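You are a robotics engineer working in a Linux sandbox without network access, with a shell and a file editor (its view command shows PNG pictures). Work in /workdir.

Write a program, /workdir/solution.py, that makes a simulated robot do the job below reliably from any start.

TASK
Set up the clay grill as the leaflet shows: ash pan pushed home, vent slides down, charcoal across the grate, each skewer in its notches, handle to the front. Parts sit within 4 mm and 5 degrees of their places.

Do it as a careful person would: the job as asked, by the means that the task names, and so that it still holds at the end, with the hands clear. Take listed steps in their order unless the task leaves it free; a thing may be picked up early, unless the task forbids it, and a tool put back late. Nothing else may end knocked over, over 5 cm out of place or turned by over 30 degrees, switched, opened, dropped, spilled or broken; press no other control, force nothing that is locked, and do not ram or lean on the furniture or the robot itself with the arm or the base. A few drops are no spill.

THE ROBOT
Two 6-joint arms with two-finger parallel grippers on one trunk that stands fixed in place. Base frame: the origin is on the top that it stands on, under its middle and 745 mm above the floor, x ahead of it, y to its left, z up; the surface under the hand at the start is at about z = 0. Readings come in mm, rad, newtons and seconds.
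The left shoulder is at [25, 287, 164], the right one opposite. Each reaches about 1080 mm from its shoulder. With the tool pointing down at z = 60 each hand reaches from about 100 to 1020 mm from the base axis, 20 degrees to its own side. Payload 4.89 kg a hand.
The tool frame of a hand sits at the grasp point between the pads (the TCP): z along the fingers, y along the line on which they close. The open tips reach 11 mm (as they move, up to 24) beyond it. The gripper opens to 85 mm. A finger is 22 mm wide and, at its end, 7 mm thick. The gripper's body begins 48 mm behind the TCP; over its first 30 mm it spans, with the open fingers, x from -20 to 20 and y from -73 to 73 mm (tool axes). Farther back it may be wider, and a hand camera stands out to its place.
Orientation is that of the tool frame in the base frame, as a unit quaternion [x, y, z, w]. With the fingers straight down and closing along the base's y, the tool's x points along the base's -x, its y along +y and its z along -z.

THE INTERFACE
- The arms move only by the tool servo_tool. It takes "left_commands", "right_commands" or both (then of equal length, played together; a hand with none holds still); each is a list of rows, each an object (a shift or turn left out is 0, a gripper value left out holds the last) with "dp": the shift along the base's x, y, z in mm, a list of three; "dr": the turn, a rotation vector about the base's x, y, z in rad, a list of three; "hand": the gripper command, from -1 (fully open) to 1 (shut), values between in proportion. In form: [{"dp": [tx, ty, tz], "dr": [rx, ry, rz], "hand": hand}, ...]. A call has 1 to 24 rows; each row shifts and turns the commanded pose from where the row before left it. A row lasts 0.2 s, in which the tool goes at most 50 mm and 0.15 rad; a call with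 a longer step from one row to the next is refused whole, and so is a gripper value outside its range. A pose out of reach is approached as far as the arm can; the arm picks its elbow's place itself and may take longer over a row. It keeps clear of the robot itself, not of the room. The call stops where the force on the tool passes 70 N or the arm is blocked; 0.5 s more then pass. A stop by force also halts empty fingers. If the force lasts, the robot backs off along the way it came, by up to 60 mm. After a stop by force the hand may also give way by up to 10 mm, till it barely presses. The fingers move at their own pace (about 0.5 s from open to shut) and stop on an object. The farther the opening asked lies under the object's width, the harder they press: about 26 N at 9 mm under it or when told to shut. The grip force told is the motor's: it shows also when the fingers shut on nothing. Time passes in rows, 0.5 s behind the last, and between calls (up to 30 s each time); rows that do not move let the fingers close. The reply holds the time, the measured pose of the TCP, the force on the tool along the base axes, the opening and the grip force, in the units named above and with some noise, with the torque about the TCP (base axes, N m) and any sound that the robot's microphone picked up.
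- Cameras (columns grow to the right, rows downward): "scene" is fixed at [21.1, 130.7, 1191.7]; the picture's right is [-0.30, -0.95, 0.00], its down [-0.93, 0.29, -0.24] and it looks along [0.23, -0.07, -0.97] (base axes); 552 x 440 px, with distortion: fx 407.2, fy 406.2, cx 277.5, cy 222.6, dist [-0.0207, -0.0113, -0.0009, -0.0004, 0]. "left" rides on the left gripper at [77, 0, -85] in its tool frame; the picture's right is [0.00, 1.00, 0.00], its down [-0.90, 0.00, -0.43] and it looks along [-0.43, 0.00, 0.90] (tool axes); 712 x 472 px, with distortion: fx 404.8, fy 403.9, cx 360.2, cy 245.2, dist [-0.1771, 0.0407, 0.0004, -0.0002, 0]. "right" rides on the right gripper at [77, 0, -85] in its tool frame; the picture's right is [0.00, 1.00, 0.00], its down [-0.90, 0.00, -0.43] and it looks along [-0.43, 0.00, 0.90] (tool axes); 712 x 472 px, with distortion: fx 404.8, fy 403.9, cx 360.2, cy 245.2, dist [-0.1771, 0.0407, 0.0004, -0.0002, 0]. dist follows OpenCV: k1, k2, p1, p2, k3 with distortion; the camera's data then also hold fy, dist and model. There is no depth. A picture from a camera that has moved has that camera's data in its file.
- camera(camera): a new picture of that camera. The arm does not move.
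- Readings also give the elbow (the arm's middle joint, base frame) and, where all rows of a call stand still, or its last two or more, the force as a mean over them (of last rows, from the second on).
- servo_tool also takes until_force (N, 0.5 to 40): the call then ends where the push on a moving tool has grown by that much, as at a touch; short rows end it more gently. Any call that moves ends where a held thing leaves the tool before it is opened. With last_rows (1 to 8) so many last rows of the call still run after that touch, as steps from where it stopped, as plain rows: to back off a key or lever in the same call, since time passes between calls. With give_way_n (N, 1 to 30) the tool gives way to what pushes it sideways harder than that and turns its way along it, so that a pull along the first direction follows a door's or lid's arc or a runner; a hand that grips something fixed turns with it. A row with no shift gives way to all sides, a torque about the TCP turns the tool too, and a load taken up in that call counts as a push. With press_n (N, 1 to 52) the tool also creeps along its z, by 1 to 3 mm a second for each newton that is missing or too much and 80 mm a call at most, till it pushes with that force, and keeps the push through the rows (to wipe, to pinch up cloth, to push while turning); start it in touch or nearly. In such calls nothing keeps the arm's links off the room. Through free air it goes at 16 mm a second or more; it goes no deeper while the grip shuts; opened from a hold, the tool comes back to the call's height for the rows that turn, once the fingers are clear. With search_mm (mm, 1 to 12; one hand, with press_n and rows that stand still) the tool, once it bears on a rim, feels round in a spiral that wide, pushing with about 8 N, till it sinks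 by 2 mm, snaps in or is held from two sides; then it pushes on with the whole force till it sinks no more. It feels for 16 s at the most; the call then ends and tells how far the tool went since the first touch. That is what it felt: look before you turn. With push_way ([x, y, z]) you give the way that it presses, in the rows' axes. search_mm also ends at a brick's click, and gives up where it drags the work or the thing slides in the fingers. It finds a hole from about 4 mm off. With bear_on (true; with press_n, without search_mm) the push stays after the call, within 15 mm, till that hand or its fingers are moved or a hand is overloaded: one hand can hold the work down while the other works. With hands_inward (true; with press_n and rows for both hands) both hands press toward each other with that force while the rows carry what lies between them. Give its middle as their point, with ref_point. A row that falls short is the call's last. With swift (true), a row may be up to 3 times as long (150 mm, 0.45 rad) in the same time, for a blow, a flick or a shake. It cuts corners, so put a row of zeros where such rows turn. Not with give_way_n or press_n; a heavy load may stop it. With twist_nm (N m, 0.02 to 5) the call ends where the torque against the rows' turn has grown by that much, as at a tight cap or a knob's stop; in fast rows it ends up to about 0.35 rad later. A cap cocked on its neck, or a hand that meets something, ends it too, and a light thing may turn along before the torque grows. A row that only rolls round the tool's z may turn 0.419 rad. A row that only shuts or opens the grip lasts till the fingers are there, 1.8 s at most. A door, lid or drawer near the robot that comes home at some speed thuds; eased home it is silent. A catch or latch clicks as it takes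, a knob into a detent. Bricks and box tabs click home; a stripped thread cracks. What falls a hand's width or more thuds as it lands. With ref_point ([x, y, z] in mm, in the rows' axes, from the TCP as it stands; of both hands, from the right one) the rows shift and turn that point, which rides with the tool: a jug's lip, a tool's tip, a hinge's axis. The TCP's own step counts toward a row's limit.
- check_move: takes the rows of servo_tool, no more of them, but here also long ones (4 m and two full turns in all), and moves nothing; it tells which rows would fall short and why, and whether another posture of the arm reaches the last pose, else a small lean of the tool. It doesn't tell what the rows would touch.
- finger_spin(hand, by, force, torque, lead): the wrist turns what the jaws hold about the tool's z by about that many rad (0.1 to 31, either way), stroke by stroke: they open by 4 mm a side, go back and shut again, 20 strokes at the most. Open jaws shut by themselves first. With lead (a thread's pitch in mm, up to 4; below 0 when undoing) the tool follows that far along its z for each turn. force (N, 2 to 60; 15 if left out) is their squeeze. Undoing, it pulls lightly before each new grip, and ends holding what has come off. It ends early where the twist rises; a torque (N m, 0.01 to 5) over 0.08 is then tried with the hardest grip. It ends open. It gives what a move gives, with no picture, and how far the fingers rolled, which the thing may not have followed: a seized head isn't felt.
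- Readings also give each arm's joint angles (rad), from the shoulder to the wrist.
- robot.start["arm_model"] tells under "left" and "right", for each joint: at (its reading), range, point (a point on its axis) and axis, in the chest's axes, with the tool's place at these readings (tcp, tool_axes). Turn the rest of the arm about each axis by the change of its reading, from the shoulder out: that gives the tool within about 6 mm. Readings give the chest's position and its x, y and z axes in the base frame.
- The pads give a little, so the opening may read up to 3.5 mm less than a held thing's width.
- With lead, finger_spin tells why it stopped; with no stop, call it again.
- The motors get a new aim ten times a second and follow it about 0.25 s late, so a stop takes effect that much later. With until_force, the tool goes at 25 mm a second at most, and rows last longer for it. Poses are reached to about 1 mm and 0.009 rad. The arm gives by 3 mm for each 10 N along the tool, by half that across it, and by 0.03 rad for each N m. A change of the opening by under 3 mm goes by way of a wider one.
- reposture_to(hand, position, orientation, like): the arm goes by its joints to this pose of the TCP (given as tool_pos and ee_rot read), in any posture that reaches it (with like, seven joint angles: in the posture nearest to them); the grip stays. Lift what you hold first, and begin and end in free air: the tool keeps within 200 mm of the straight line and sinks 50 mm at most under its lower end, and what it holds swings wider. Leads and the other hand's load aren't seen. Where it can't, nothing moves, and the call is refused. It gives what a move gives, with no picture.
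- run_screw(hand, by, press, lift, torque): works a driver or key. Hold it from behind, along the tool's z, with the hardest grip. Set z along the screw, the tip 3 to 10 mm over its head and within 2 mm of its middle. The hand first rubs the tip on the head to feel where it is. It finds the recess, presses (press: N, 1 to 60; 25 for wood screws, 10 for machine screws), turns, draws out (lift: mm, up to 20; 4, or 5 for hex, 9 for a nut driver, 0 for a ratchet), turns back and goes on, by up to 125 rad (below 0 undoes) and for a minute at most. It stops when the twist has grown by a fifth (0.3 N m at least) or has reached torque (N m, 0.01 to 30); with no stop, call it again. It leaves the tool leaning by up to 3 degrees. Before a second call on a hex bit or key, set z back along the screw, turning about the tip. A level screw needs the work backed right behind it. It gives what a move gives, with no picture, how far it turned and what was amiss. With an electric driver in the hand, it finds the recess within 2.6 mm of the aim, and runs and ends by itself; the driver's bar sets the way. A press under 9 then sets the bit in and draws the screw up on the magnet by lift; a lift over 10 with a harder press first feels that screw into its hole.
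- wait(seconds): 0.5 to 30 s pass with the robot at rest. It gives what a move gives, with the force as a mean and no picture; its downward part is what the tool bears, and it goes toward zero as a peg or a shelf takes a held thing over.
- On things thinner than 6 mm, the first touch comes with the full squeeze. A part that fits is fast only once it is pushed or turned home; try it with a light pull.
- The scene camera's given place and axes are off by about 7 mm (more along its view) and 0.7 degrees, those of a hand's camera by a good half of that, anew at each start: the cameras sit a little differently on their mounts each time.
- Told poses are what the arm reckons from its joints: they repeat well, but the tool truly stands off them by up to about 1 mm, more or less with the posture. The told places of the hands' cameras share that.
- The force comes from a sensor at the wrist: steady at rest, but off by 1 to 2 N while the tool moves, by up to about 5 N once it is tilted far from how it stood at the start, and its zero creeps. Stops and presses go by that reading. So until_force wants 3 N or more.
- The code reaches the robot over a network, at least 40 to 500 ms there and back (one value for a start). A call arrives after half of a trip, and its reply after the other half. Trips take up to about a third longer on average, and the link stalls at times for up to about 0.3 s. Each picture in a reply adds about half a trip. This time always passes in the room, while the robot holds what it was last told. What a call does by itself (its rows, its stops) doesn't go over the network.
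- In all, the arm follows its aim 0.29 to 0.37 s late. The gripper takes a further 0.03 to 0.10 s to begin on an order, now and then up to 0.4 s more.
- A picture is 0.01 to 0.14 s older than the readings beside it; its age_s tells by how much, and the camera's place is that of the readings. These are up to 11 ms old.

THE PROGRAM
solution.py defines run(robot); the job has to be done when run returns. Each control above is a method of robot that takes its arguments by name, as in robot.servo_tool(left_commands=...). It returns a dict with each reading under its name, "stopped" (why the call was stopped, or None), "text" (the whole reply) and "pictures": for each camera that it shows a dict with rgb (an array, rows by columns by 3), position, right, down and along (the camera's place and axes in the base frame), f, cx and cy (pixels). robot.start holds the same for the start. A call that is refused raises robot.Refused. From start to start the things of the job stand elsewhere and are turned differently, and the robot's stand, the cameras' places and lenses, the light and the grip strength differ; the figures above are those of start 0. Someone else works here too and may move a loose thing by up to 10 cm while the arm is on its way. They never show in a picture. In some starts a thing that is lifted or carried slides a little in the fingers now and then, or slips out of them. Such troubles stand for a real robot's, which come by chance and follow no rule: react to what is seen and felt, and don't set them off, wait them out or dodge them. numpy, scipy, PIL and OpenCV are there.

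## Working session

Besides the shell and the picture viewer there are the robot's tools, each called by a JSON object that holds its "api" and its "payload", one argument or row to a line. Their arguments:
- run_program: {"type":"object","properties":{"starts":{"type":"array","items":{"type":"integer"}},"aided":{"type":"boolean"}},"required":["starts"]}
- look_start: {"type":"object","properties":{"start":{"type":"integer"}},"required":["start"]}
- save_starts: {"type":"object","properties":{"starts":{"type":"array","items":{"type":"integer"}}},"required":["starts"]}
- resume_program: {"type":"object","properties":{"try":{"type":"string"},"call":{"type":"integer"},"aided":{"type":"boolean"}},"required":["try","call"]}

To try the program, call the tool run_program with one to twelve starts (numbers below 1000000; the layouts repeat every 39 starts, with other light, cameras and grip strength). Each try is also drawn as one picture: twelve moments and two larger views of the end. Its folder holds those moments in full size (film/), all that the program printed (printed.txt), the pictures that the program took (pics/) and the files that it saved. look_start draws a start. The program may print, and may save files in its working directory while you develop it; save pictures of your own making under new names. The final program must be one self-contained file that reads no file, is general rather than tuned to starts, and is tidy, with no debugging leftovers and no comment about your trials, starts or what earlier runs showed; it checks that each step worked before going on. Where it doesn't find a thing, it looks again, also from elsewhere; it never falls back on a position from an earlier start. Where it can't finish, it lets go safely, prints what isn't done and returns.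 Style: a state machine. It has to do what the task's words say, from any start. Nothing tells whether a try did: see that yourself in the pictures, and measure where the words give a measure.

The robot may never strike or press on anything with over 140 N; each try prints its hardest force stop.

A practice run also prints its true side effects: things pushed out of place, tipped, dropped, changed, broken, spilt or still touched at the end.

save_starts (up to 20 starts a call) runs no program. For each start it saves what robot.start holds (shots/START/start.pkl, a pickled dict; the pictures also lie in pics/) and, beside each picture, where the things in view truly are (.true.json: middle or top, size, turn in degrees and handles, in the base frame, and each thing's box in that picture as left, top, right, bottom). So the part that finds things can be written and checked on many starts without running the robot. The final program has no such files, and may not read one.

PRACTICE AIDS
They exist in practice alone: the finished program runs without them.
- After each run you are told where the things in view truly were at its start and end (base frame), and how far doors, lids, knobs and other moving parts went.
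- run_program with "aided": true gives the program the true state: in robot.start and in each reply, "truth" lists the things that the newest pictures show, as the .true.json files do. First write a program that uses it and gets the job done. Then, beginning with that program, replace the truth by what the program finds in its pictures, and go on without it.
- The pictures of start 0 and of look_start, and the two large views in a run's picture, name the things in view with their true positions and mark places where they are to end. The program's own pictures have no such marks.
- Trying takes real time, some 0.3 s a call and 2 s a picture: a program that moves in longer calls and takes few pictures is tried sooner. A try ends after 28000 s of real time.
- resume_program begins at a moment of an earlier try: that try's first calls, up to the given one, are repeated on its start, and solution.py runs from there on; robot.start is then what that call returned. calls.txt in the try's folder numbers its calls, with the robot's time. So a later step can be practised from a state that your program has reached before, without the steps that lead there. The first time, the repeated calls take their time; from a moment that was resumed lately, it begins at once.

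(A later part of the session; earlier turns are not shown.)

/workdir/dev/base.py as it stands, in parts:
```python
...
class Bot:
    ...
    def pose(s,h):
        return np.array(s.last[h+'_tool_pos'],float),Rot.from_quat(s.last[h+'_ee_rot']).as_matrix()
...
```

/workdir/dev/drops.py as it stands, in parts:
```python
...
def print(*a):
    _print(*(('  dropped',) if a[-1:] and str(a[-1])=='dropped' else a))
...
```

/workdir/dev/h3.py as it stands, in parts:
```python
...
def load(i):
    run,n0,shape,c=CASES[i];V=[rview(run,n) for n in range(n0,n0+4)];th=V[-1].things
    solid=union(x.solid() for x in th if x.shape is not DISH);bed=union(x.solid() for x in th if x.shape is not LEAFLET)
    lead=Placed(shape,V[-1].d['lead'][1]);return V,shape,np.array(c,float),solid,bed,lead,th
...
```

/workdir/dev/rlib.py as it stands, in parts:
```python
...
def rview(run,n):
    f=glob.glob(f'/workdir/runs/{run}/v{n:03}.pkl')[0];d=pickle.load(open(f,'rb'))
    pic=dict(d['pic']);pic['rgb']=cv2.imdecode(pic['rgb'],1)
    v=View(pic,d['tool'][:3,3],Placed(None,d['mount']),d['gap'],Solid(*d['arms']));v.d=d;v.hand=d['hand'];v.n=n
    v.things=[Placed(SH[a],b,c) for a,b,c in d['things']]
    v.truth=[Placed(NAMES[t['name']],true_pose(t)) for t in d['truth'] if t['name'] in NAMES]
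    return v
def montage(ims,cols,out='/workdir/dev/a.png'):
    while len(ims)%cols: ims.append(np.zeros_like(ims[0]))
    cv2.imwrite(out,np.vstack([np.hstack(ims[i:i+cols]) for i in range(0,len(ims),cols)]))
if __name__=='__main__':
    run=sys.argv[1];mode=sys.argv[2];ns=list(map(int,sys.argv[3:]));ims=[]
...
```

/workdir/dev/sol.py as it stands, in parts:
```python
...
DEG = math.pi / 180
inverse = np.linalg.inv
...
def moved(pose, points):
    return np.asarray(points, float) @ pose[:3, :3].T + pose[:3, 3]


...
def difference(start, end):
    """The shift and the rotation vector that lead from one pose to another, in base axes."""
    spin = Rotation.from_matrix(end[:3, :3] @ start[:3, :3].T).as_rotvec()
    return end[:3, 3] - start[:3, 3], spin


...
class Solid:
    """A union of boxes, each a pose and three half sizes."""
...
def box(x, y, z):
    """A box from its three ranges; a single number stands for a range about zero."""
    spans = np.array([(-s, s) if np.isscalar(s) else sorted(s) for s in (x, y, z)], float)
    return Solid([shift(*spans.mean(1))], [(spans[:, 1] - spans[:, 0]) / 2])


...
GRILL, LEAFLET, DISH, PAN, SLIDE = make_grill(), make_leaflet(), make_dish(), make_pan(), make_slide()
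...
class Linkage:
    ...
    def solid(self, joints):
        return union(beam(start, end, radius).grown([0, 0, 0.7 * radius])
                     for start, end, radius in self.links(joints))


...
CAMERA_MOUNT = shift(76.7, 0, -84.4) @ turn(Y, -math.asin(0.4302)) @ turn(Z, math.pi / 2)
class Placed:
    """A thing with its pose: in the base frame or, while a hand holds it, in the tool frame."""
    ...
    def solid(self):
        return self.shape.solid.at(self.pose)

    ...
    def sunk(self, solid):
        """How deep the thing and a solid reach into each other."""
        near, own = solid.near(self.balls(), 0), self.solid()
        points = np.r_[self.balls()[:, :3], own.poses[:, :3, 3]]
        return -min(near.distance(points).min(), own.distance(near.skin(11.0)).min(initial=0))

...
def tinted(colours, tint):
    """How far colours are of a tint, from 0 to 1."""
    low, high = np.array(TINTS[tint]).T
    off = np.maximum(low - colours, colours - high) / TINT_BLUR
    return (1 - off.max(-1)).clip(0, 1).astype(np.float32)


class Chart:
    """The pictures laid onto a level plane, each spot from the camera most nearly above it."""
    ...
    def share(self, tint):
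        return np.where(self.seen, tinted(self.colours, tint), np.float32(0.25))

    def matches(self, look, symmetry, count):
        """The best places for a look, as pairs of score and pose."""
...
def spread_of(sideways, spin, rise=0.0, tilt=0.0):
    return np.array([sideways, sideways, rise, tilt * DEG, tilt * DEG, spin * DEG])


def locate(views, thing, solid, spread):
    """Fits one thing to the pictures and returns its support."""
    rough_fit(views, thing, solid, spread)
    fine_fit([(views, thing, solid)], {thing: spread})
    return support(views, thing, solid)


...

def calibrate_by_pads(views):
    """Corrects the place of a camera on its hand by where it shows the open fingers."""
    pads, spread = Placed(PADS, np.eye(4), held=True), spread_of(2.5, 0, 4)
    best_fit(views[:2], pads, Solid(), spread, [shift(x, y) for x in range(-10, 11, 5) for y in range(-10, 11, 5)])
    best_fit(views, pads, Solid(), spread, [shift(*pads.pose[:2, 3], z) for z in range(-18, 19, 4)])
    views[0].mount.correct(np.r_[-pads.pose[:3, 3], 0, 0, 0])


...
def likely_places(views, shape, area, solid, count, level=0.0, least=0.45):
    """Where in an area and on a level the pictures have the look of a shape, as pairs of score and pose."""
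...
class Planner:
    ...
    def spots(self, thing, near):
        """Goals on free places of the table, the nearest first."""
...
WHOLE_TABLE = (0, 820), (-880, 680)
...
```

View /workdir/dev/a.png

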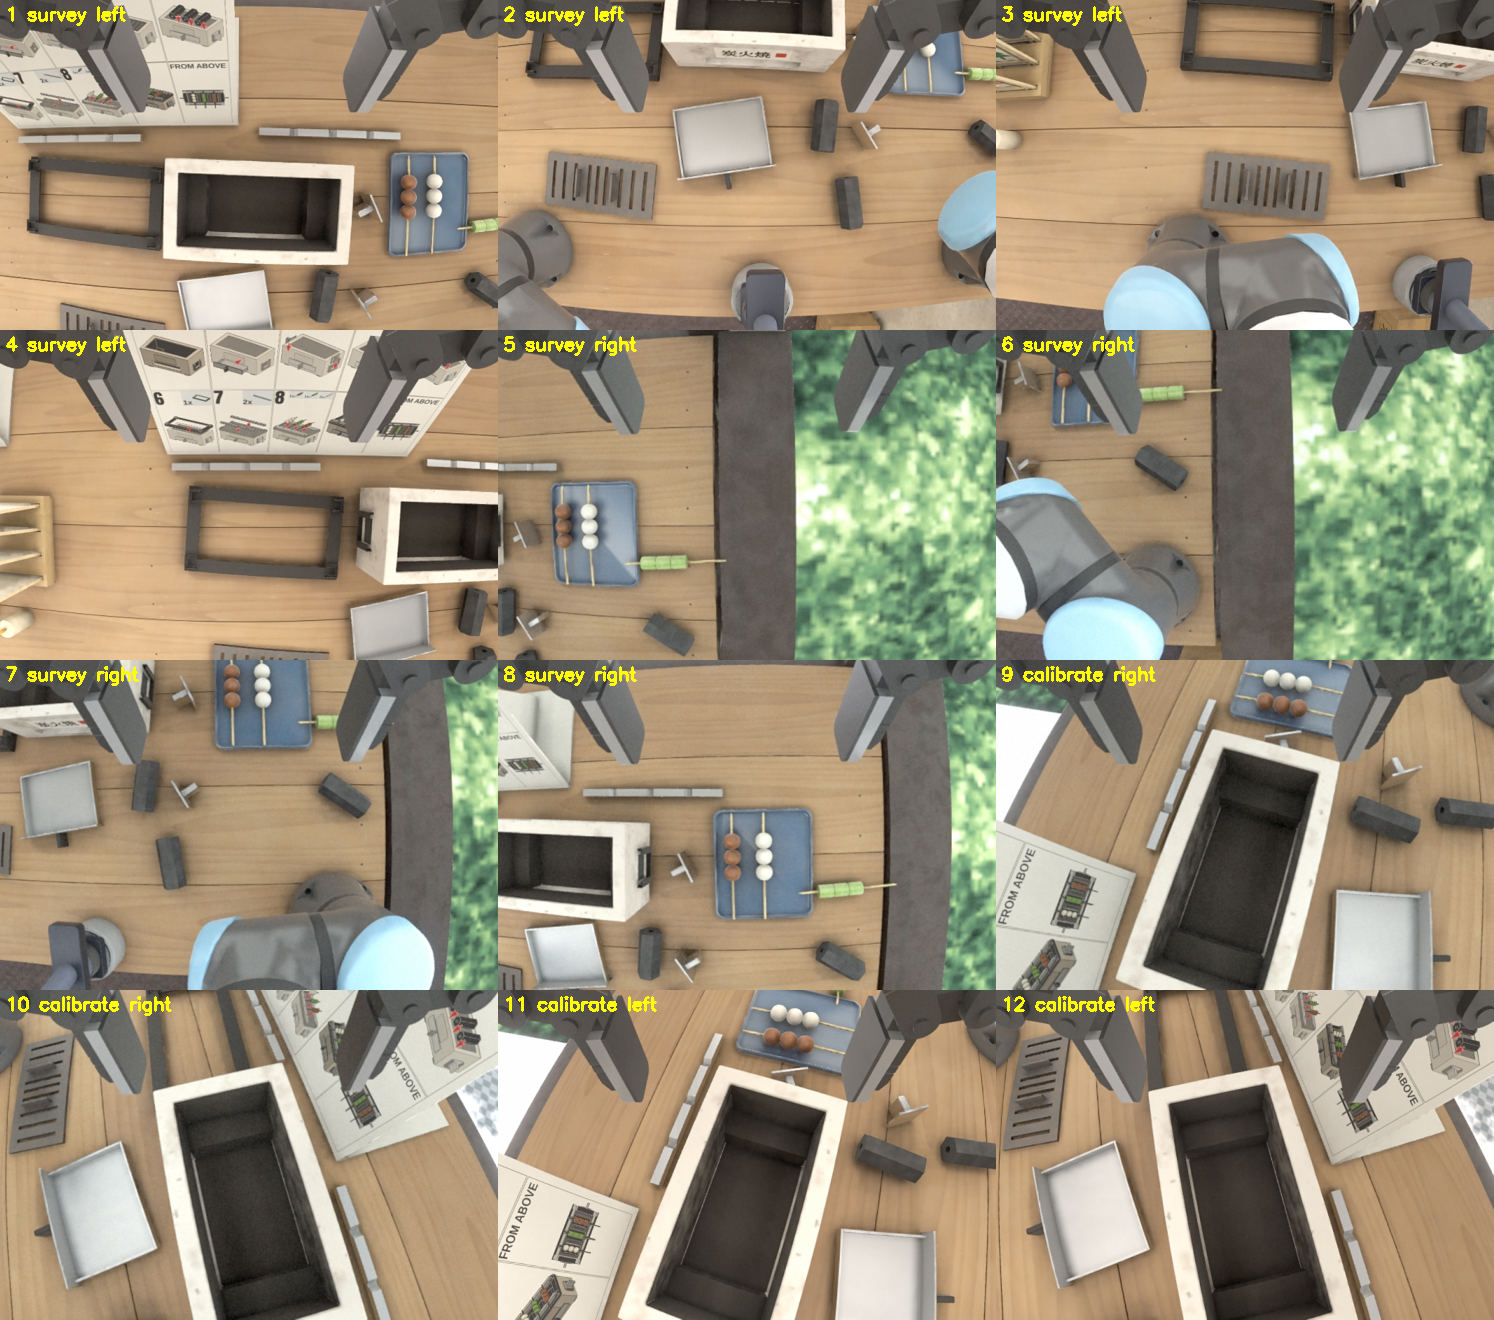

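```bash
cd /workdir; grep -H "leaflet s=" runs/0[3-5]*/log.txt | grep "vs truth" | sed 's/fit v\[[^]]*\]//' | sed 's/runs.//; s/.log.txt//' | cut -c1-170 | awk '{print}' | sort -t= -k2,2 | head -40; ls runs/*/v001.pkl | wc -l; du -sh runs
```

```text
050_start113:     leaflet s=0.13 last=[0.09, 112.99] d=[-3.9 -2.2  0. ] r=[0.  0.  0.3] vs truth [-285.8  -59.3   -0.7] yaw -7.9 tilt 0.0/0
039_start86:     leaflet s=0.41 last=[0.27, 89.95] d=[-6.5 -0.3  0. ] r=[ 0.   0.  -0.5] vs truth [ 1.6 -9.3 -0.7] yaw 0.3 tilt 0.0/0
036_start77:     leaflet s=0.43 last=[0.33, 189.9] d=[1.1 1.  0. ] r=[0.  0.  0.6] vs truth [ 0.2  0.9 -0.7] yaw -0.1 tilt 0.0/0
039_start85:     leaflet s=0.43 last=[0.33, 70.76] d=[-0.9  2.5  0. ] r=[ 0.   0.  -0.7] vs truth [ 1.2 -7.5 -0.7] yaw 0.2 tilt 0.0/0
033_start52:     leaflet s=0.46 last=[0.29, 114.4] d=[-1.8 -0.8  0. ] r=[ 0.   0.  -0.6] vs truth [ 2.3 -0.8 -0.7] yaw 0.2 tilt 0.0/0
039_start116:     leaflet s=0.47 last=[0.31, 88.24] d=[4.5 2.9 0. ] r=[ 0.   0.  -0.6] vs truth [ 1.6  1.9 -0.7] yaw 0.3 tilt 0.0/0
035_start39:     leaflet s=0.49 last=[0.4, 174.85] d=[0.8 2.1 0. ] r=[0.  0.  0.8] vs truth [-0.3  1.9 -0.7] yaw -0.2 tilt 0.0/0
039_start78:     leaflet s=0.49 last=[0.42, 171.52] d=[0.3 1.5 0. ] r=[0.  0.  0.4] vs truth [ 0.   2.2 -0.7] yaw 0.3 tilt 0.0/0
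050_start108:     leaflet s=0.49 last=[0.45, 114.99] d=[0.9 3.3 0. ] r=[0.  0.  1.2] vs truth [ 1.   1.3 -0.7] yaw 0.1 tilt 0.0/0
032_start20:     leaflet s=0.50 last=[0.44, 119.15] d=[0.8 1.4 0. ] r=[0.  0.  1.2] vs truth [ 0.9 -0.6 -0.7] yaw 0.0 tilt 0.0/0
038_start80:     leaflet s=0.50 last=[0.38, 99.4] d=[0.2 5.5 0. ] r=[0.  0.  0.5] vs truth [ 0.3  2.5 -0.7] yaw 0.6 tilt 0.0/0
046_start96:     leaflet s=0.50 last=[0.27, 99.45] d=[-4.1 -1.8  0. ] r=[ 0.   0.  -1.1] vs truth [ 1.   0.2 -0.7] yaw 0.0 tilt 0.0/0
046_start99:     leaflet s=0.50 last=[0.41, 89.25] d=[ 0.8 -0.   0. ] r=[ 0.   0.  -1.3] vs truth [ 0.9 -1.  -0.7] yaw -0.2 tilt 0.0/0
031_start10:     leaflet s=0.51 last=[0.29, 81.43] d=[-1.5  0.4  0. ] r=[ 0.  0. -1.] vs truth [ 0.6  1.4 -0.7] yaw 0.1 tilt 0.0/0
032_start26:     leaflet s=0.51 last=[0.44, 112.06] d=[-3.2  1.2  0. ] r=[ 0.  0. -1.] vs truth [-0.1  0.2 -0.7] yaw 0.2 tilt 0.0/0
036_start77:     leaflet s=0.51 last=[0.78, 65.69] d=[-0.3  2.8  0. ] r=[ 0.   0.  -0.5] vs truth [ 1.8  1.7 -0.7] yaw 0.3 tilt 0.0/0
038_start49:     leaflet s=0.51 last=[0.32, 70.05] d=[-1.1 -5.   0. ] r=[ 0.   0.  -0.9] vs truth [ 0.   1.  -0.7] yaw 0.3 tilt 0.0/0
039_start78:     leaflet s=0.51 last=[0.32, 89.68] d=[-0.4  0.7  0. ] r=[0.  0.  1.1] vs truth [-0.4 -0.3 -0.7] yaw -0.1 tilt 0.0/0
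050_start104:     leaflet s=0.51 last=[0.43, 110.44] d=[3.1 6.3 0. ] r=[0.  0.  1.4] vs truth [ 1.2  0.3 -0.7] yaw 0.2 tilt 0.0/0
035_start39:     leaflet s=0.52 last=[0.32, 89.41] d=[-4.1  1.3  0. ] r=[ 0.   0.  -1.2] vs truth [-0.   0.3 -0.7] yaw 0.0 tilt 0.0/0
038_start77:     leaflet s=0.52 last=[0.75, 65.73] d=[-0.7  3.3  0. ] r=[ 0.   0.  -0.5] vs truth [ 1.4  2.3 -0.7] yaw 0.3 tilt 0.0/0
039_start83:     leaflet s=0.52 last=[0.38, 114.89] d=[-2.2  2.3  0. ] r=[ 0.   0.  -1.5] vs truth [-0.1 -0.7 -0.7] yaw 0.3 tilt 0.0/0
032_start25:     leaflet s=0.53 last=[0.33, 93.53] d=[0.6 2.8 0. ] r=[ 0.   0.  -1.2] vs truth [ 0.7  0.8 -0.7] yaw -0.0 tilt 0.0/0
033_start31:     leaflet s=0.53 last=[0.28, 91.09] d=[-2.3  9.5  0. ] r=[ 0.   0.  -0.4] vs truth [ 1.8  2.5 -0.7] yaw 0.5 tilt 0.0/0
033_start36:     leaflet s=0.53 last=[0.35, 92.5] d=[-3.2  3.6  0. ] r=[ 0.   0.  -0.6] vs truth [ 0.9  0.6 -0.7] yaw -0.4 tilt 0.0/0
035_start44:     leaflet s=0.53 last=[0.33, 115.76] d=[-1.9 -3.5  0. ] r=[ 0.   0.  -1.5] vs truth [ 0.2 -1.5 -0.7] yaw 0.3 tilt 0.0/0
036_start49:     leaflet s=0.53 last=[0.52, 51.23] d=[-0.9  4.6  0. ] r=[ 0.  0. -1.] vs truth [ 0.2 10.6 -0.7] yaw 0.1 tilt 0.0/0
050_start106:     leaflet s=0.53 last=[0.37, 118.55] d=[-0.9  3.4  0. ] r=[ 0.   0.  -0.3] vs truth [ 2.2  0.4 -0.7] yaw -0.5 tilt 0.0/0
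050_start112:     leaflet s=0.53 last=[0.53, 92.22] d=[1.5 4.5 0. ] r=[ 0.   0.  -0.6] vs truth [ 0.6  1.5 -0.7] yaw 0.2 tilt 0.0/0
031_start13:     leaflet s=0.54 last=[0.44, 123.41] d=[-2.8 -0.2  0. ] r=[ 0.   0.  -0.5] vs truth [ 1.3  0.8 -0.7] yaw 0.3 tilt 0.0/0
039_start84:     leaflet s=0.54 last=[0.4, 104.72] d=[-2.3 -1.4  0. ] r=[0.  0.  0.5] vs truth [ 1.8  1.6 -0.7] yaw 0.4 tilt 0.0/0
031_start11:     leaflet s=0.55 last=[0.38, 112.07] d=[-0.3  3.   0. ] r=[ 0.   0.  -0.9] vs truth [ 0.8  1.  -0.7] yaw 0.3 tilt 0.0/0
039_start79:     leaflet s=0.55 last=[0.36, 111.5] d=[-3.  -4.7  0. ] r=[0.  0.  1.9] vs truth [ 1.1 -0.7 -0.7] yaw -0.3 tilt 0.0/0
046_start93:     leaflet s=0.55 last=[0.47, 122.27] d=[ 3.3 -4.   0. ] r=[ 0.   0.  -1.6] vs truth [ 1.4  0.  -0.7] yaw -0.4 tilt 0.0/0
046_start94:     leaflet s=0.55 last=[0.86, 118.16] d=[2.1 2.6 0. ] r=[ 0.   0.  -1.2] vs truth [ 1.1 -0.4 -0.7] yaw 0.0 tilt 0.0/0
046_start98:     leaflet s=0.55 last=[0.37, 117.19] d=[1.2 1.2 0. ] r=[0.  0.  1.2] vs truth [ 1.3 -0.8 -0.7] yaw 0.0 tilt 0.0/0
039_start88:     leaflet s=0.56 last=[0.53, 53.98] d=[-5.5  5.7  0. ] r=[0.  0.  1.3] vs truth [ 0.6 11.7 -0.7] yaw 0.1 tilt 0.0/0
046_start100:     leaflet s=0.56 last=[0.56, 117.24] d=[ 1.6 -4.1  0. ] r=[0.  0.  0.6] vs truth [ 1.7 -1.1 -0.7] yaw -0.6 tilt 0.0/0
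035_start58:     leaflet s=0.57 last=[0.5, 185.33] d=[1.4 1.3 0. ] r=[0.  0.  0.6] vs truth [-0.4  1.1 -0.7] yaw -0.4 tilt 0.0/0
046_start101:     leaflet s=0.57 last=[0.4, 75.97] d=[-0.5  0.5  0. ] r=[ 0.   0.  -0.4] vs truth [ 0.5  0.5 -0.7] yaw -0.3 tilt 0.0/0
113
14G	runs
```

```bash
cd /workdir/dev; export OMP_NUM_THREADS=1 OPENBLAS_NUM_THREADS=1
cat > lf.py <<'E'
from rlib import *
import os,re
def survey(run):
    V=[];M={h:Placed(None,CAMERA_MOUNT) for h in('left','right')};T={}
    for n in range(1,16):
        if not os.path.exists(f'/workdir/runs/{run}/v{n:03}.pkl'): break
        v=rview(run,n)
        if v.d['state'] not in('survey','calibrate'): break
        v.mount=M[v.hand];V.append(v)
        for t in v.truth:
            if t.shape in(GRILL,LEAFLET): T.setdefault(t.shape,t)
    return V,M,T
def all_runs():
    R={}
    for f in sorted(glob.glob('/workdir/runs/*/v009.pkl')):
        r=f.split('/')[-2]
        try: d=pickle.load(open(f.replace('v009','v001'),'rb'))
        except Exception: continue
        if d['state']=='survey' and d['truth'] and 'mount' in d and 'arms' in d: R[int(r.split('start')[1])]=r
    return [R[k] for k in sorted(R)]
if __name__=='__main__':
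    k=int(sys.argv[1]);out={}
    for run in all_runs()[k::2]:
        V,M,T=survey(run);S=[v for v in V if v.d['state']=='survey']
        for h in M: calibrate_by_pads([v for v in S if v.hand==h])
        out[run]={h:M[h].pose for h in M}
        G=likely_places(S,GRILL,WHOLE_TABLE,Solid(),8,0,0)
        g=Placed(GRILL,G[0][1]);x,y=g.pose[:2,3]
        L=likely_places(S,LEAFLET,((x-150,x+450),(y-550,y+600)),g.solid(),10,0,0)
        def split(C,t):
            d=[np.linalg.norm(p[:2,3]-t.pose[:2,3]) for s,p in C]
            return max([s for (s,p),e in zip(C,d) if e<30],default=0),max([s for (s,p),e in zip(C,d) if e>60],default=0),d[0]
        print(run,'grill %.2f %.2f err %.0f'%split(G,T[GRILL]),' leaflet %.2f %.2f err %.0f'%split(L,T[LEAFLET]) if LEAFLET in T else '',flush=True)
    pickle.dump(out,open(f'mounts{k}.pkl','wb'))
E
(time python3 lf.py 0 > lf0.txt 2>&1) & python3 lf.py 1 > lf1.txt 2>&1; wait; cat lf0.txt lf1.txt | wc -l; cat lf0.txt lf1.txt | awk '{print $8-$9, $0}' | sort -n | head -22; echo; cat lf0.txt lf1.txt | awk '{print $3-$4, $0}' | sort -n | head -8; echo;  cat lf0.txt lf1.txt | awk '{print $3, $0}' | sort -n | head -5
```

```text
84
-0.01 050_start113 grill 0.86 0.44 err 3  leaflet 0.95 0.96 err 288
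0.01 032_start27 grill 0.90 0.47 err 3  leaflet 1.01 1.00 err 4
0.04 018_start35 grill 0.85 0.45 err 3  leaflet 1.01 0.97 err 7
0.04 050_start105 grill 0.91 0.43 err 1  leaflet 1.02 0.98 err 4
0.09 033_start36 grill 0.90 0.44 err 1  leaflet 1.03 0.94 err 5
0.09 038_start47 grill 0.89 0.45 err 1  leaflet 1.03 0.94 err 6
0.1 019_start19 grill 0.90 0.47 err 1  leaflet 1.04 0.94 err 3
0.1 039_start83 grill 0.87 0.41 err 2  leaflet 1.06 0.96 err 4
0.11 032_start20 grill 0.91 0.45 err 1  leaflet 1.07 0.96 err 2
0.11 032_start24 grill 0.89 0.45 err 1  leaflet 1.10 0.99 err 10
0.11 039_start86 grill 0.88 0.42 err 3  leaflet 1.06 0.95 err 12
0.11 050_start106 grill 0.89 0.44 err 1  leaflet 0.98 0.87 err 4
0.12 032_start28 grill 0.89 0.45 err 2  leaflet 1.03 0.91 err 4
0.12 039_start79 grill 0.84 0.44 err 3  leaflet 1.04 0.92 err 6
0.12 039_start85 grill 0.85 0.47 err 1  leaflet 1.09 0.97 err 10
0.12 039_start89 grill 0.88 0.44 err 2  leaflet 1.07 0.95 err 2
0.12 046_start100 grill 0.89 0.44 err 3  leaflet 1.06 0.94 err 3
0.12 046_start96 grill 0.89 0.48 err 2  leaflet 1.06 0.94 err 5
0.13 035_start58 grill 0.89 0.44 err 1  leaflet 1.07 0.94 err 3
0.14 031_start11 grill 0.87 0.44 err 2  leaflet 1.10 0.96 err 2
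0.14 046_start97 grill 0.91 0.46 err 3  leaflet 1.08 0.94 err 4
0.15 017_start8 grill 0.87 0.44 err 3  leaflet 1.09 0.94 err 9

0.37 039_start116 grill 0.83 0.46 err 2  leaflet 1.33 1.00 err 3
0.38 038_start49 grill 0.82 0.44 err 2  leaflet 1.07 0.91 err 6
0.38 038_start77 grill 0.86 0.48 err 2  leaflet 1.32 0.97 err 2
0.38 039_start85 grill 0.85 0.47 err 1  leaflet 1.09 0.97 err 10
0.39 014_start1 grill 0.84 0.45 err 1  leaflet 1.05 0.88 err 3
0.39 026_start7 grill 0.87 0.48 err 1  leaflet 1.17 0.94 err 6
0.39 039_start88 grill 0.82 0.43 err 2  leaflet 1.06 0.88 err 8
0.4 018_start2 grill 0.84 0.44 err 4  leaflet 1.21 0.98 err 4

0.82 026_start38 grill 0.82 0.42 err 2  leaflet 1.35 1.00 err 4
0.82 038_start49 grill 0.82 0.44 err 2  leaflet 1.07 0.91 err 6
0.82 039_start88 grill 0.82 0.43 err 2  leaflet 1.06 0.88 err 8
0.83 039_start116 grill 0.83 0.46 err 2  leaflet 1.33 1.00 err 3
0.84 014_start1 grill 0.84 0.45 err 1  leaflet 1.05 0.88 err 3
real	4m20.976s
user	4m11.591s
sys	0m0.652s
```

```bash
cd /workdir; sed -n 260,620p dev/src/70_job.py
```

```text
        side, far = self.planner.push_needed()
        far = min(far + 4, LONGEST_PUSH - self.pushed)
        self.pushed += far
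        edge = moved(leaflet.pose, (side * 210, 0, 130))
        hands = sorted(shop.hands, key=lambda hand: math.dist(hand.arm.base, edge))
        for hand, push in itertools.product(hands, PUSHES[side]):
            start, end = (leaflet.pose @ shift(-side * way) @ push.tool for way in (0, PUSH_GAP + far))
            if Space(hand.arm, shop.room(leaflet), None, [0]).least([start, end]) < 5:
                continue
            if shop.reach(hand, shift(z=80) @ start, [start, end]):
                hand.set_gap(0)
                hand.feel_to([start], 15, "the leaflet's edge")
                hand.follow([end], step=3, until_force=8)
                leaflet.pose = leaflet.pose @ shift(-side * max(0, apart(start, hand.pose)[0] - PUSH_GAP))
                hand.move([start, shift(z=80) @ start], step=15)
                hand.set_gap(FULL_GAP)
                views = shop.look_near(edge, [leaflet.pose[:3, :3] @ (0, far, 300) for far in (-60, -200)])
                locate(views, leaflet, shop.solid(leaflet), spread_of(3, 2))
                break
        return self.choose

    def measure(self, views, thing, solid, sideways):
        """Fits a loose thing anew. Where the newest view doesn't bear it out, it is lost."""
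        tilted = thing.pose[2, 2] < 0.9999
        near, far = (spread_of(way, way * (40 / thing.shape.radius + 0.12), 0.3 + tilted, tilted)
                     for way in (sideways, 4))
        refit(views, thing, solid, near, far, [thing.pose @ mistake for mistake in MISTAKES])
        share, seen = support(views[-1:], thing, solid)
        if seen > 20 and share < 0.55:
            self.disproved.append(thing)
            self.lose(thing)
        return thing in self.shop.things

    def approach(self):
        """Brings the hand before the thing and measures it anew, from afar and from close by."""
        shop, (_, thing, hand, grip, _, poses) = self.shop, self.plan
        hand.set_gap(FULL_GAP)
        if not any(shop.reach(hand, backed(thing.pose @ grip.tool, distance), poses)
                   for distance in (STANDOFF + 0.7 * thing.shape.radius, STANDOFF)):
            raise Setback(f"there is no way to the {thing.shape.name}")
        views = [shop.look(hand)]
        self.confirm(views, 2.5)
        hand.set_gap(grip.opening)
        hand.move([backed(thing.pose @ grip.tool, 34)])
        self.confirm(views + [shop.look(hand)], 1.25)
        return self.grip

    def confirm(self, views, sideways):
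        """Makes sure that the thing to be taken stands as the plan has it."""
        _, thing, _, grip, _, poses = self.plan
        seen = self.measure(views, thing, self.shop.solid(thing), sideways)
        distance, angle = apart(thing.pose @ grip.tool, poses[0])
        if not seen or distance > 10 or angle > 12 * DEG:
            raise Setback(f"the {thing.shape.name} is not where it was seen")

    def grip(self):
        """Takes hold of the thing and lifts it clear."""
        shop, (_, thing, hand, grip, *_) = self.shop, self.plan
        tool = thing.pose @ grip.tool
        lift = lift_off(hand.arm, shop.room(thing), thing, grip)
        if not lift and not shop.in_slot(thing):
            raise Setback(f"the {thing.shape.name} lies under something")
        hand.feel_to([backed(tool, 28), tool], 5, "the " + thing.shape.name)
        if thing.shape in SKEWERS:
            hand.pinch(grip.width)
        else:
            hand.set_gap(0)
        if not hand.holds() or not fits(hand.gap, grip):
            self.lose(thing)
            raise Setback(f"the fingers read {hand.gap} mm on the {thing.shape.name}")
        hand.load, hand.held_gap = Placed(thing.shape, inverse(hand.aim) @ thing.pose, held=True), hand.gap
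        shop.remove(thing)
        if shop.in_slot(thing):
            self.withdraw()
        else:
            hand.move(lift, step=10)
        return self.carry

    def entry(self):
        """The tool poses that take the held part along its entry."""
        hand, goal = self.plan.hand, self.plan.goal
        return [pose @ inverse(hand.load.pose) for pose in entry_poses(goal, self.shop.base(goal))]

    def withdraw(self):
        """Takes the held part back along its entry, from where it has got to."""
        hand, entry = self.plan.hand, self.entry()
        way = stepwise(entry, 6)[:-1]
        passed = np.argmin([apart(pose, hand.pose)[0] for pose in way])
        hand.move(way[:max(passed, 1)][::-1], step=12)

    def carry(self):
        if not self.shop.reach(self.plan.hand, self.entry()[0], self.entry()):
            raise Setback(f"there is no way to carry the {self.plan.goal.shape.name}")
        return self.align if self.plan.goal.name else self.seat

    def align(self):
        """Measures the part in the hand and the grill under it, until the part stands true before its entry."""
        shop, (_, thing, hand, grip, goal, _) = self.shop, self.plan
        views = []
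        for _ in range(3):
            views.append(shop.look(hand))
            believed = hand.load.pose
            starts = [slip @ believed for slip in SLIPS]
            share = refit(views, hand.load, shop.solid(), HELD_FAST, HELD_SLID, starts).share
            if share < 0.48 or abs(hand.gap - hand.held_gap) > 1.5:
                hand.load.pose = believed
                raise Setback(f"the {thing.shape.name} is no longer held as it was taken")
            shop.follow_grill(views[-1:], 0.6, hand.load.solid().at(hand.pose))
            held = grip._replace(tool=inverse(hand.load.pose))
            if place_room(hand.arm, shop.room(), MAST, held, goal, shop.base(goal))[0] < -3:
                raise Setback(f"the {thing.shape.name} has slid too far in the fingers")
            distance, angle = apart(hand.aim, self.entry()[0])
            hand.move(self.entry()[:1], step=8, spin=0.05)
            if distance < 2.5 and angle < 2 * DEG:
                break
        return self.seat

    def seat(self):
        """Moves the part along its entry until it meets something, which should be its place.

        The move ends sooner where the fingers' knuckles would shove the grill.
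        """
        shop, (_, thing, hand, grip, goal, _) = self.shop, self.plan
        probe = shift(*shop.base(goal)[:3, :2] @ PROBES[self.tries])
        *way, home = [probe @ pose for pose in self.entry()]
        inward = unit(home[:3, 3] - way[-1][:3, 3])
        near, beyond = (shift(*depth * inward) @ home for depth in (-goal.short - 6, 3.5 if goal.name else 12))
        end = next((pose for pose in straight(beyond, near, 0.5)
                    if shop.grill.solid().gap(moved_balls(pose, bulk_of(hand_balls(grip.width)))) > 1.2), near)
        if not hand.follow([*way, near], step=4, until_force=goal.push):
            hand.follow([end], step=1.5, until_force=goal.push)
        if not hand.holds():
            raise Setback(f"the {thing.shape.name} has left the fingers")
        short = (home[:3, 3] - hand.pose[:3, 3]) @ inward
        if short < goal.short or not goal.name:
            return self.release
        self.tries += 1
        self.withdraw()
        if self.tries == len(PROBES):
            raise Setback(f"the {thing.shape.name} stays {short:.0f} mm short of its place")
        return self.align

    def release(self):
        """Lets go of the part and draws the hand back."""
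        shop, (_, thing, hand, grip, goal, _) = self.shop, self.plan
        thing.pose = shop.base(goal) @ goal.place
        hand.load = None
        shop.things.append(thing)
        hand.set_gap(grip.release)
        if goal.nudge:
            hand.move([shift(*goal.nudge * shop.grill.pose[:3, 0]) @ hand.aim], step=1.5)
        hand.move([backed(hand.aim, 25)], step=8)
        hand.move([backed(hand.aim, STANDOFF - 25)])
        hand.set_gap(FULL_GAP)
        return self.verify if goal.name else self.sight_grill

    def verify(self):
        """Looks from two sides, in doubt from four, whether the part sits in its place; else it counts as loose."""
        shop, (_, thing, hand, _, goal, _) = self.shop, self.plan
        views = [shop.look(hand)]
        for ways in ([0], ASLANT):
            views += shop.look_into(goal, ways)
            grill = shop.follow_grill(views, 3)
            thing.pose = shop.base(goal) @ goal.place
            seen = (grill.seen < 60 or grill.share > 0.5) and self.gauge(views, thing, shop.solid(thing)).share > 0.5
            if seen and not self.flaw(thing, goal):
                self.audit(views, [other for other in GOALS if other.shape is goal.shape is LOG])
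                shop.seated[goal.name] = thing
                return self.take_stock
        if not seen:
            self.lose(thing)
            raise Setback(f"the {goal.name} is not seen in its place")
        self.rejected[goal.name] += 1
        raise Setback(self.flaw(thing, goal))

    def gauge(self, views, thing, solid):
        """Fits a part that should sit where it is believed to, but may stand proud or askew."""
        starts = [jolt @ thing.pose for jolt in JOLTS]
        return refit(views, thing, solid, spread_of(1.2, 1, 0.5, 0.2), spread_of(3, 3, 3, 2), starts)

    def flaw(self, thing, goal, lenience=1.0):
        """How far a part is off its place, in words; None where it sits well. It can't sink into its seat."""
        place = self.shop.base(goal) @ goal.place
        step, spin = min((difference(place, thing.pose @ spin) for spin in thing.shape.turns),
                         key=lambda pair: np.linalg.norm(pair[1]))
        angle = np.linalg.norm(spin) / DEG
        if max(math.hypot(*step[:2]) / 3.2, step[2] / 3.5, -step[2] / 6, angle / 4.5) > lenience:
            return f"the {goal.name} lies {np.linalg.norm(step):.0f} mm and {angle:.0f} degrees off its place"
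        return None

    def review(self):
        """Looks over the finished grill once more."""
        shop = self.shop
        spot = shop.grill.pose[:3, 3] + 60 * Z
        views = shop.look_near(spot, ALL_ROUND[1:])
        shop.follow_grill(views, 2)
        self.recheck(views, spot)
        self.reviewed = True
        return self.take_stock

    # ---- after a setback

    def recover(self):
        """Sets down what a hand still holds, or frees the hand and looks again."""
        shop = self.shop
        reply = self.robot.wait(seconds=1)
        for hand in shop.hands:
            hand.read(reply)
            hand.aim = hand.pose
        if self.plan:
            self.planner.shun(self.plan)
            hand = self.plan.hand
            if hand.load and hand.holds():
                plan = self.planner.set_down(self.plan) if self.setbacks < PATIENCE else None
                self.plan, self.tries = plan or self.plan, 0
                return self.carry if plan else self.let_go
        return self.free_hand

    def let_go(self):
        """Lowers what a hand holds until it rests on something."""
        hand = self.plan.hand
        lowest = moved(hand.pose @ hand.load.pose, hand.load.shape.balls[:, :3])[:, 2].min()
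        hand.follow([shift(z=-lowest - 3) @ hand.aim], step=4, until_force=4)
        return self.free_hand

    def free_hand(self):
        """Opens the working hand and draws it back from the things."""
        if self.plan:
            (_, thing, hand, grip, *_), self.plan = self.plan, None
            if hand.load:
                thing.pose, hand.load = hand.pose @ hand.load.pose, None
                self.lose(thing)
            if hand.gap < grip.release:
                hand.set_gap(grip.release)
            if self.shop.space(hand).clearance(backed(hand.aim)) > self.shop.space(hand).clearance(hand.aim):
                hand.follow([backed(hand.aim)], step=15)
            hand.set_gap(FULL_GAP)
        if self.setbacks >= PATIENCE:
            return self.finish
        return self.sight_grill if self.surveyed else self.survey

    def sight_grill(self):
        """Makes sure of the grill's place, for it may have been shifted."""
        shop = self.shop
        views = shop.look_near(shop.grill.pose[:3, 3], [(0, 0, 420)])
        shop.follow_grill(views, 3, far=105)
        return self.take_stock

    def finish(self):
        """Takes both hands out of the way."""
        for hand in self.shop.hands:
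            self.shop.retire(hand)
        return None


def run(robot):
    Job(robot).run()
```

```bash
cd /workdir/dev; export OMP_NUM_THREADS=1 OPENBLAS_NUM_THREADS=1
cat > lf2.py <<'E'
from lf import *
k=int(sys.argv[1]);MM=pickle.load(open(f'mounts{k}.pkl','rb'))
for run in MM:
    V,M,T=survey(run);S=[v for v in V if v.d['state']=='survey']
    if LEAFLET not in T: continue
    for h in M: M[h].pose=MM[run][h]
    g=T[GRILL];x,y=g.pose[:2,3];t0=time.process_time()
    L=likely_places(S,LEAFLET,((x-150,x+450),(y-550,y+600)),g.solid(),12,0,0)
    R=[]
    for s,p in L:
        t=Placed(LEAFLET,p);f=locate(S,t,g.solid(),spread_of(6,2))
        R.append((np.linalg.norm(t.pose[:2,3]-T[LEAFLET].pose[:2,3]),s,f.share,f.seen,t.sunk(g.solid())))
    R=np.array(R);np.save(f'lf_{run}.npy',R)
    tr=R[R[:,0]<15];fa=R[R[:,0]>60]
    print(run,'true',tr[tr[:,2].argmax()] if len(tr) else None,'false',fa[fa[:,2].argmax()],'cpu %.1f'%(time.process_time()-t0),flush=True)
E
(time python3 lf2.py 0 > lf0.txt 2>&1) & python3 lf2.py 1 > lf1.txt 2>&1; wait; head -5 lf0.txt
python3 - <<'E'
import numpy as np,glob
np.set_printoptions(precision=2,suppress=True,linewidth=170)
for name,key in (('share',lambda R:R[:,2]),('score+2share',lambda R:R[:,1]+2*R[:,2]),('score+share',lambda R:R[:,1]+R[:,2]),('share*seen',lambda R:R[:,2]*R[:,3]/100)):
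    out=[]
    for f in glob.glob('lf_0*.npy'):
        R=np.load(f);m=key(R);out.append((m[R[:,0]<15].max(initial=0)-m[R[:,0]>60].max(),R[m.argmax(),0],R[m.argmax(),2],R[R[:,0]>60,2].max(),f))
    out.sort();A=np.array([o[:4] for o in out])
    print(name,'margins',A[:6,0],'worst err',np.sort(A[:,1])[-6:],'least share',np.sort(A[:,2])[:5],'false share',np.sort(A[:,3])[-5:])
E
```

```text
019_start0 true [  1.16   1.22   0.41 441.04  -0.  ] false [ 83.36   0.9    0.46 321.02  -0.  ] cpu 3.3
018_start2 true [  1.75   1.21   0.68 223.09  -0.  ] false [ 73.85   0.94   0.31 186.48  -0.  ] cpu 2.9
013_start4 true [  2.85   1.24   0.6  392.27  -0.  ] false [160.14   0.88   0.52 337.42  -0.  ] cpu 3.2
018_start6 true [  8.52   1.3    0.54 465.83  -0.  ] false [ 82.17   0.95   0.45 362.88  -0.  ] cpu 3.0
017_start8 true [  3.55   1.09   0.6  225.54  -0.  ] false [624.82   0.94   0.33 205.97  -0.  ] cpu 3.0
share margins [-0.12 -0.09 -0.05 -0.05 -0.03 -0.02] worst err [82.12 83.17 83.36 83.98 84.94 96.03] least share [0.35 0.41 0.41 0.42 0.43] false share [0.55 0.57 0.57 0.61 0.64]
score+2share margins [-0.05  0.01  0.09  0.14  0.18  0.18] worst err [ 8.21  8.22  8.52  8.73 12.   84.94] least share [0.35 0.4  0.4  0.41 0.42] false share [0.55 0.57 0.57 0.61 0.64]
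score+share margins [0.08 0.12 0.14 0.17 0.17 0.19] worst err [ 8.2   8.21  8.22  8.52  8.73 12.  ] least share [0.35 0.4  0.4  0.41 0.42] false share [0.55 0.57 0.57 0.61 0.64]
share*seen margins [-1.52 -1.05 -0.68 -0.59 -0.52 -0.48] worst err [509.01 509.46 510.64 513.09 516.2  583.05] least share [0.14 0.17 0.17 0.18 0.18] false share [0.55 0.57 0.57 0.61 0.64]
real	2m26.078s
user	2m23.705s
sys	0m0.424s
```

```bash
cd /workdir/dev; export OMP_NUM_THREADS=1 OPENBLAS_NUM_THREADS=1
cat > lf3.py <<'E'
from lf import *
k=int(sys.argv[1]);MM=pickle.load(open(f'mounts{k}.pkl','rb'));out={}
for run in MM:
    V,M,T=survey(run);S=[v for v in V if v.d['state']=='survey']
    if LEAFLET not in T: continue
    for h in M: M[h].pose=MM[run][h]
    g=T[GRILL];x,y=g.pose[:2,3]
    out[run]=Chart(S,((x-150,x+450),(y-550,y+600)),12,5,g.solid()),T[LEAFLET].pose,g.pose
pickle.dump(out,open(f'charts{k}.pkl','wb'))
E
python3 lf3.py 0 & python3 lf3.py 1; wait
cat > lf4.py <<'E'
from lf import *
C={**pickle.load(open('charts0.pkl','rb')),**pickle.load(open('charts1.pkl','rb'))}
# colours on the foot strip
A=[]
for run,(c,P,G) in C.items():
    loc=moved(inverse(P),c.spots.reshape(-1,3));m=(np.abs(loc[:,0])<200)&(loc[:,1]>-92)&(loc[:,1]<-70)&c.seen.ravel()
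    col=c.colours.reshape(-1,3)[m];A.append([*np.percentile(col,70,axis=0),tinted(col,'paper').mean(),*(inverse(G)@P)[:2,3]])
A=np.array(A);print(np.percentile(A,[0,5,50,95,100],axis=0))
ims=[]
for run in ['050_start113','032_start27','019_start0','039_start86']:
    c,P,G=C[run];im=np.dstack([c.share('paper'),c.share('wood'),~c.seen*1.0]);ims.append(cv2.resize((im*255).astype(np.uint8).transpose(1,0,2)[::-1,::-1],None,fx=2.5,fy=2.5,interpolation=0))
ims=[cv2.resize(i,ims[0].shape[1::-1]) for i in ims];montage(ims,2)
E
python3 lf4.py
```

```text
[[   0.25   -0.51   -0.03    0.99 -304.71 -220.  ]
 [   0.34   -0.5    -0.03    0.99 -290.5  -160.35]
 [   0.42   -0.47   -0.02    1.   -250.    223.61]
 [   0.51   -0.44   -0.01    1.    292.    246.73]
 [   0.55   -0.43   -0.01    1.    305.17  264.58]]
```

View /workdir/dev/a.png

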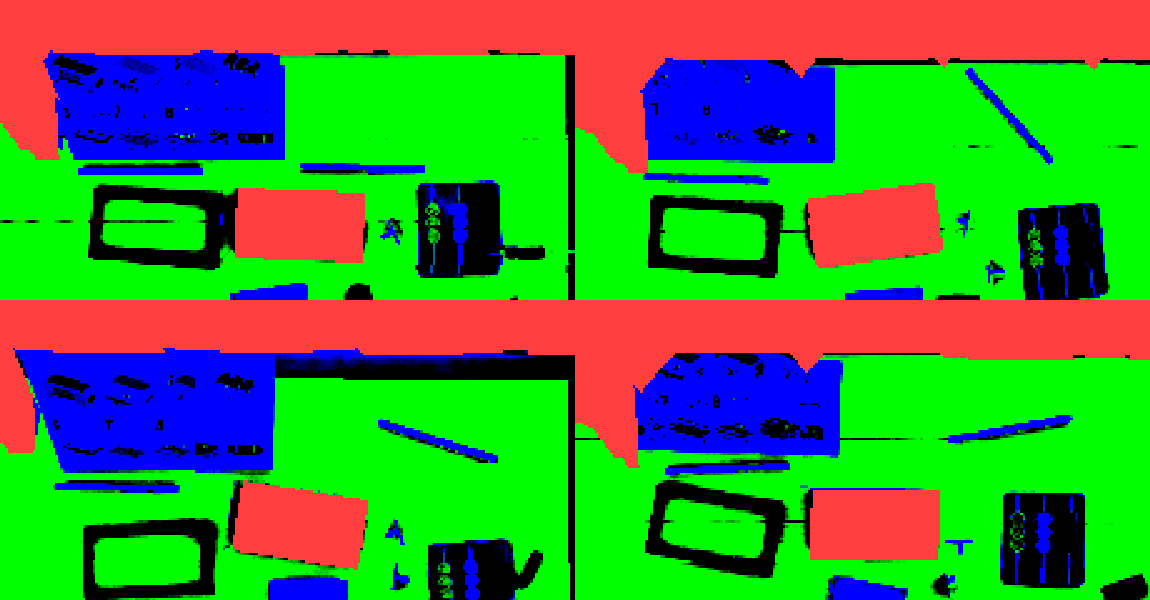

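```bash
cd /workdir/dev; export OMP_NUM_THREADS=1 OPENBLAS_NUM_THREADS=1
cat > lf5.py <<'E'
from lf import *
C={**pickle.load(open('charts0.pkl','rb')),**pickle.load(open('charts1.pkl','rb'))}
corners, beside = (box(x, (-96.5, -60), 1) + box(-x, (-96.5, -60), 1) for x in np.array([(170, 210), (220, 250)]))
front=box(210, (-118, -104), 1)
LOOKS={'whole':[("paper", 0.8, box(210, 96.5, 1)), ("paper", 0.3, corners),("wood", 0.3, front), ("wood", 0.3, beside)],
'whole2':[("paper", 1.0, box(210, 96.5, 1)), ("paper", 0.3, corners),("wood", 0.15, front), ("wood", 0.15, beside)],
'only':[("paper", 1.0, box(210, 96.5, 1))],
'both':[("paper", 0.7, box(210, 96.5, 1)),("paper", 0.4, box(210, (-96.5, -70), 1)), ("paper", 0.3, corners),("wood", 0.2, front), ("wood", 0.2, beside)]}
for name in list(LOOKS)[int(sys.argv[1])::2]:
    R=[]
    for run,(c,P,G) in C.items():
        L=c.matches(LOOKS[name],1,12);d=[np.linalg.norm(p[:2,3]-P[:2,3]) for s,p in L]
        e=difference(P,L[0][1])
        R.append((L[0][0],max([s for (s,p),x in zip(L,d) if x>60],default=0),*np.abs(e[0][:2]),abs(e[1][2]/DEG)))
    R=np.array(R);print(name,'top',np.percentile(R[:,0],[0,5,50]),'margin',np.sort(R[:,0]-R[:,1])[:4],'err',np.percentile(R[:,2:],[50,90,100],axis=0).T.round(1).tolist(),flush=True)
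E
(time python3 lf5.py 0) & python3 lf5.py 1; wait
```

```text
whole2 top [0.84 0.87 1.1 ] margin [0.19 0.2  0.21 0.22] err [[2.0, 5.0, 15.0], [2.5, 6.0, 11.0], [1.2, 1.2, 3.5]]
whole top [1.06 1.07 1.2 ] margin [0.15 0.17 0.17 0.18] err [[2.0, 6.7, 25.0], [2.0, 6.0, 11.0], [1.2, 1.4, 8.2]]
only top [0.46 0.49 0.71] margin [0.   0.   0.01 0.02] err [[3.0, 8.7, 57.0], [3.0, 8.0, 25.0], [2.0, 179.3, 180.0]]
both top [1.05 1.11 1.24] margin [0.08 0.08 0.21 0.22] err [[2.0, 4.7, 9.0], [2.0, 6.0, 11.0], [1.2, 1.2, 2.2]]
real	2m57.315s
user	2m54.254s
sys	0m0.351s
```

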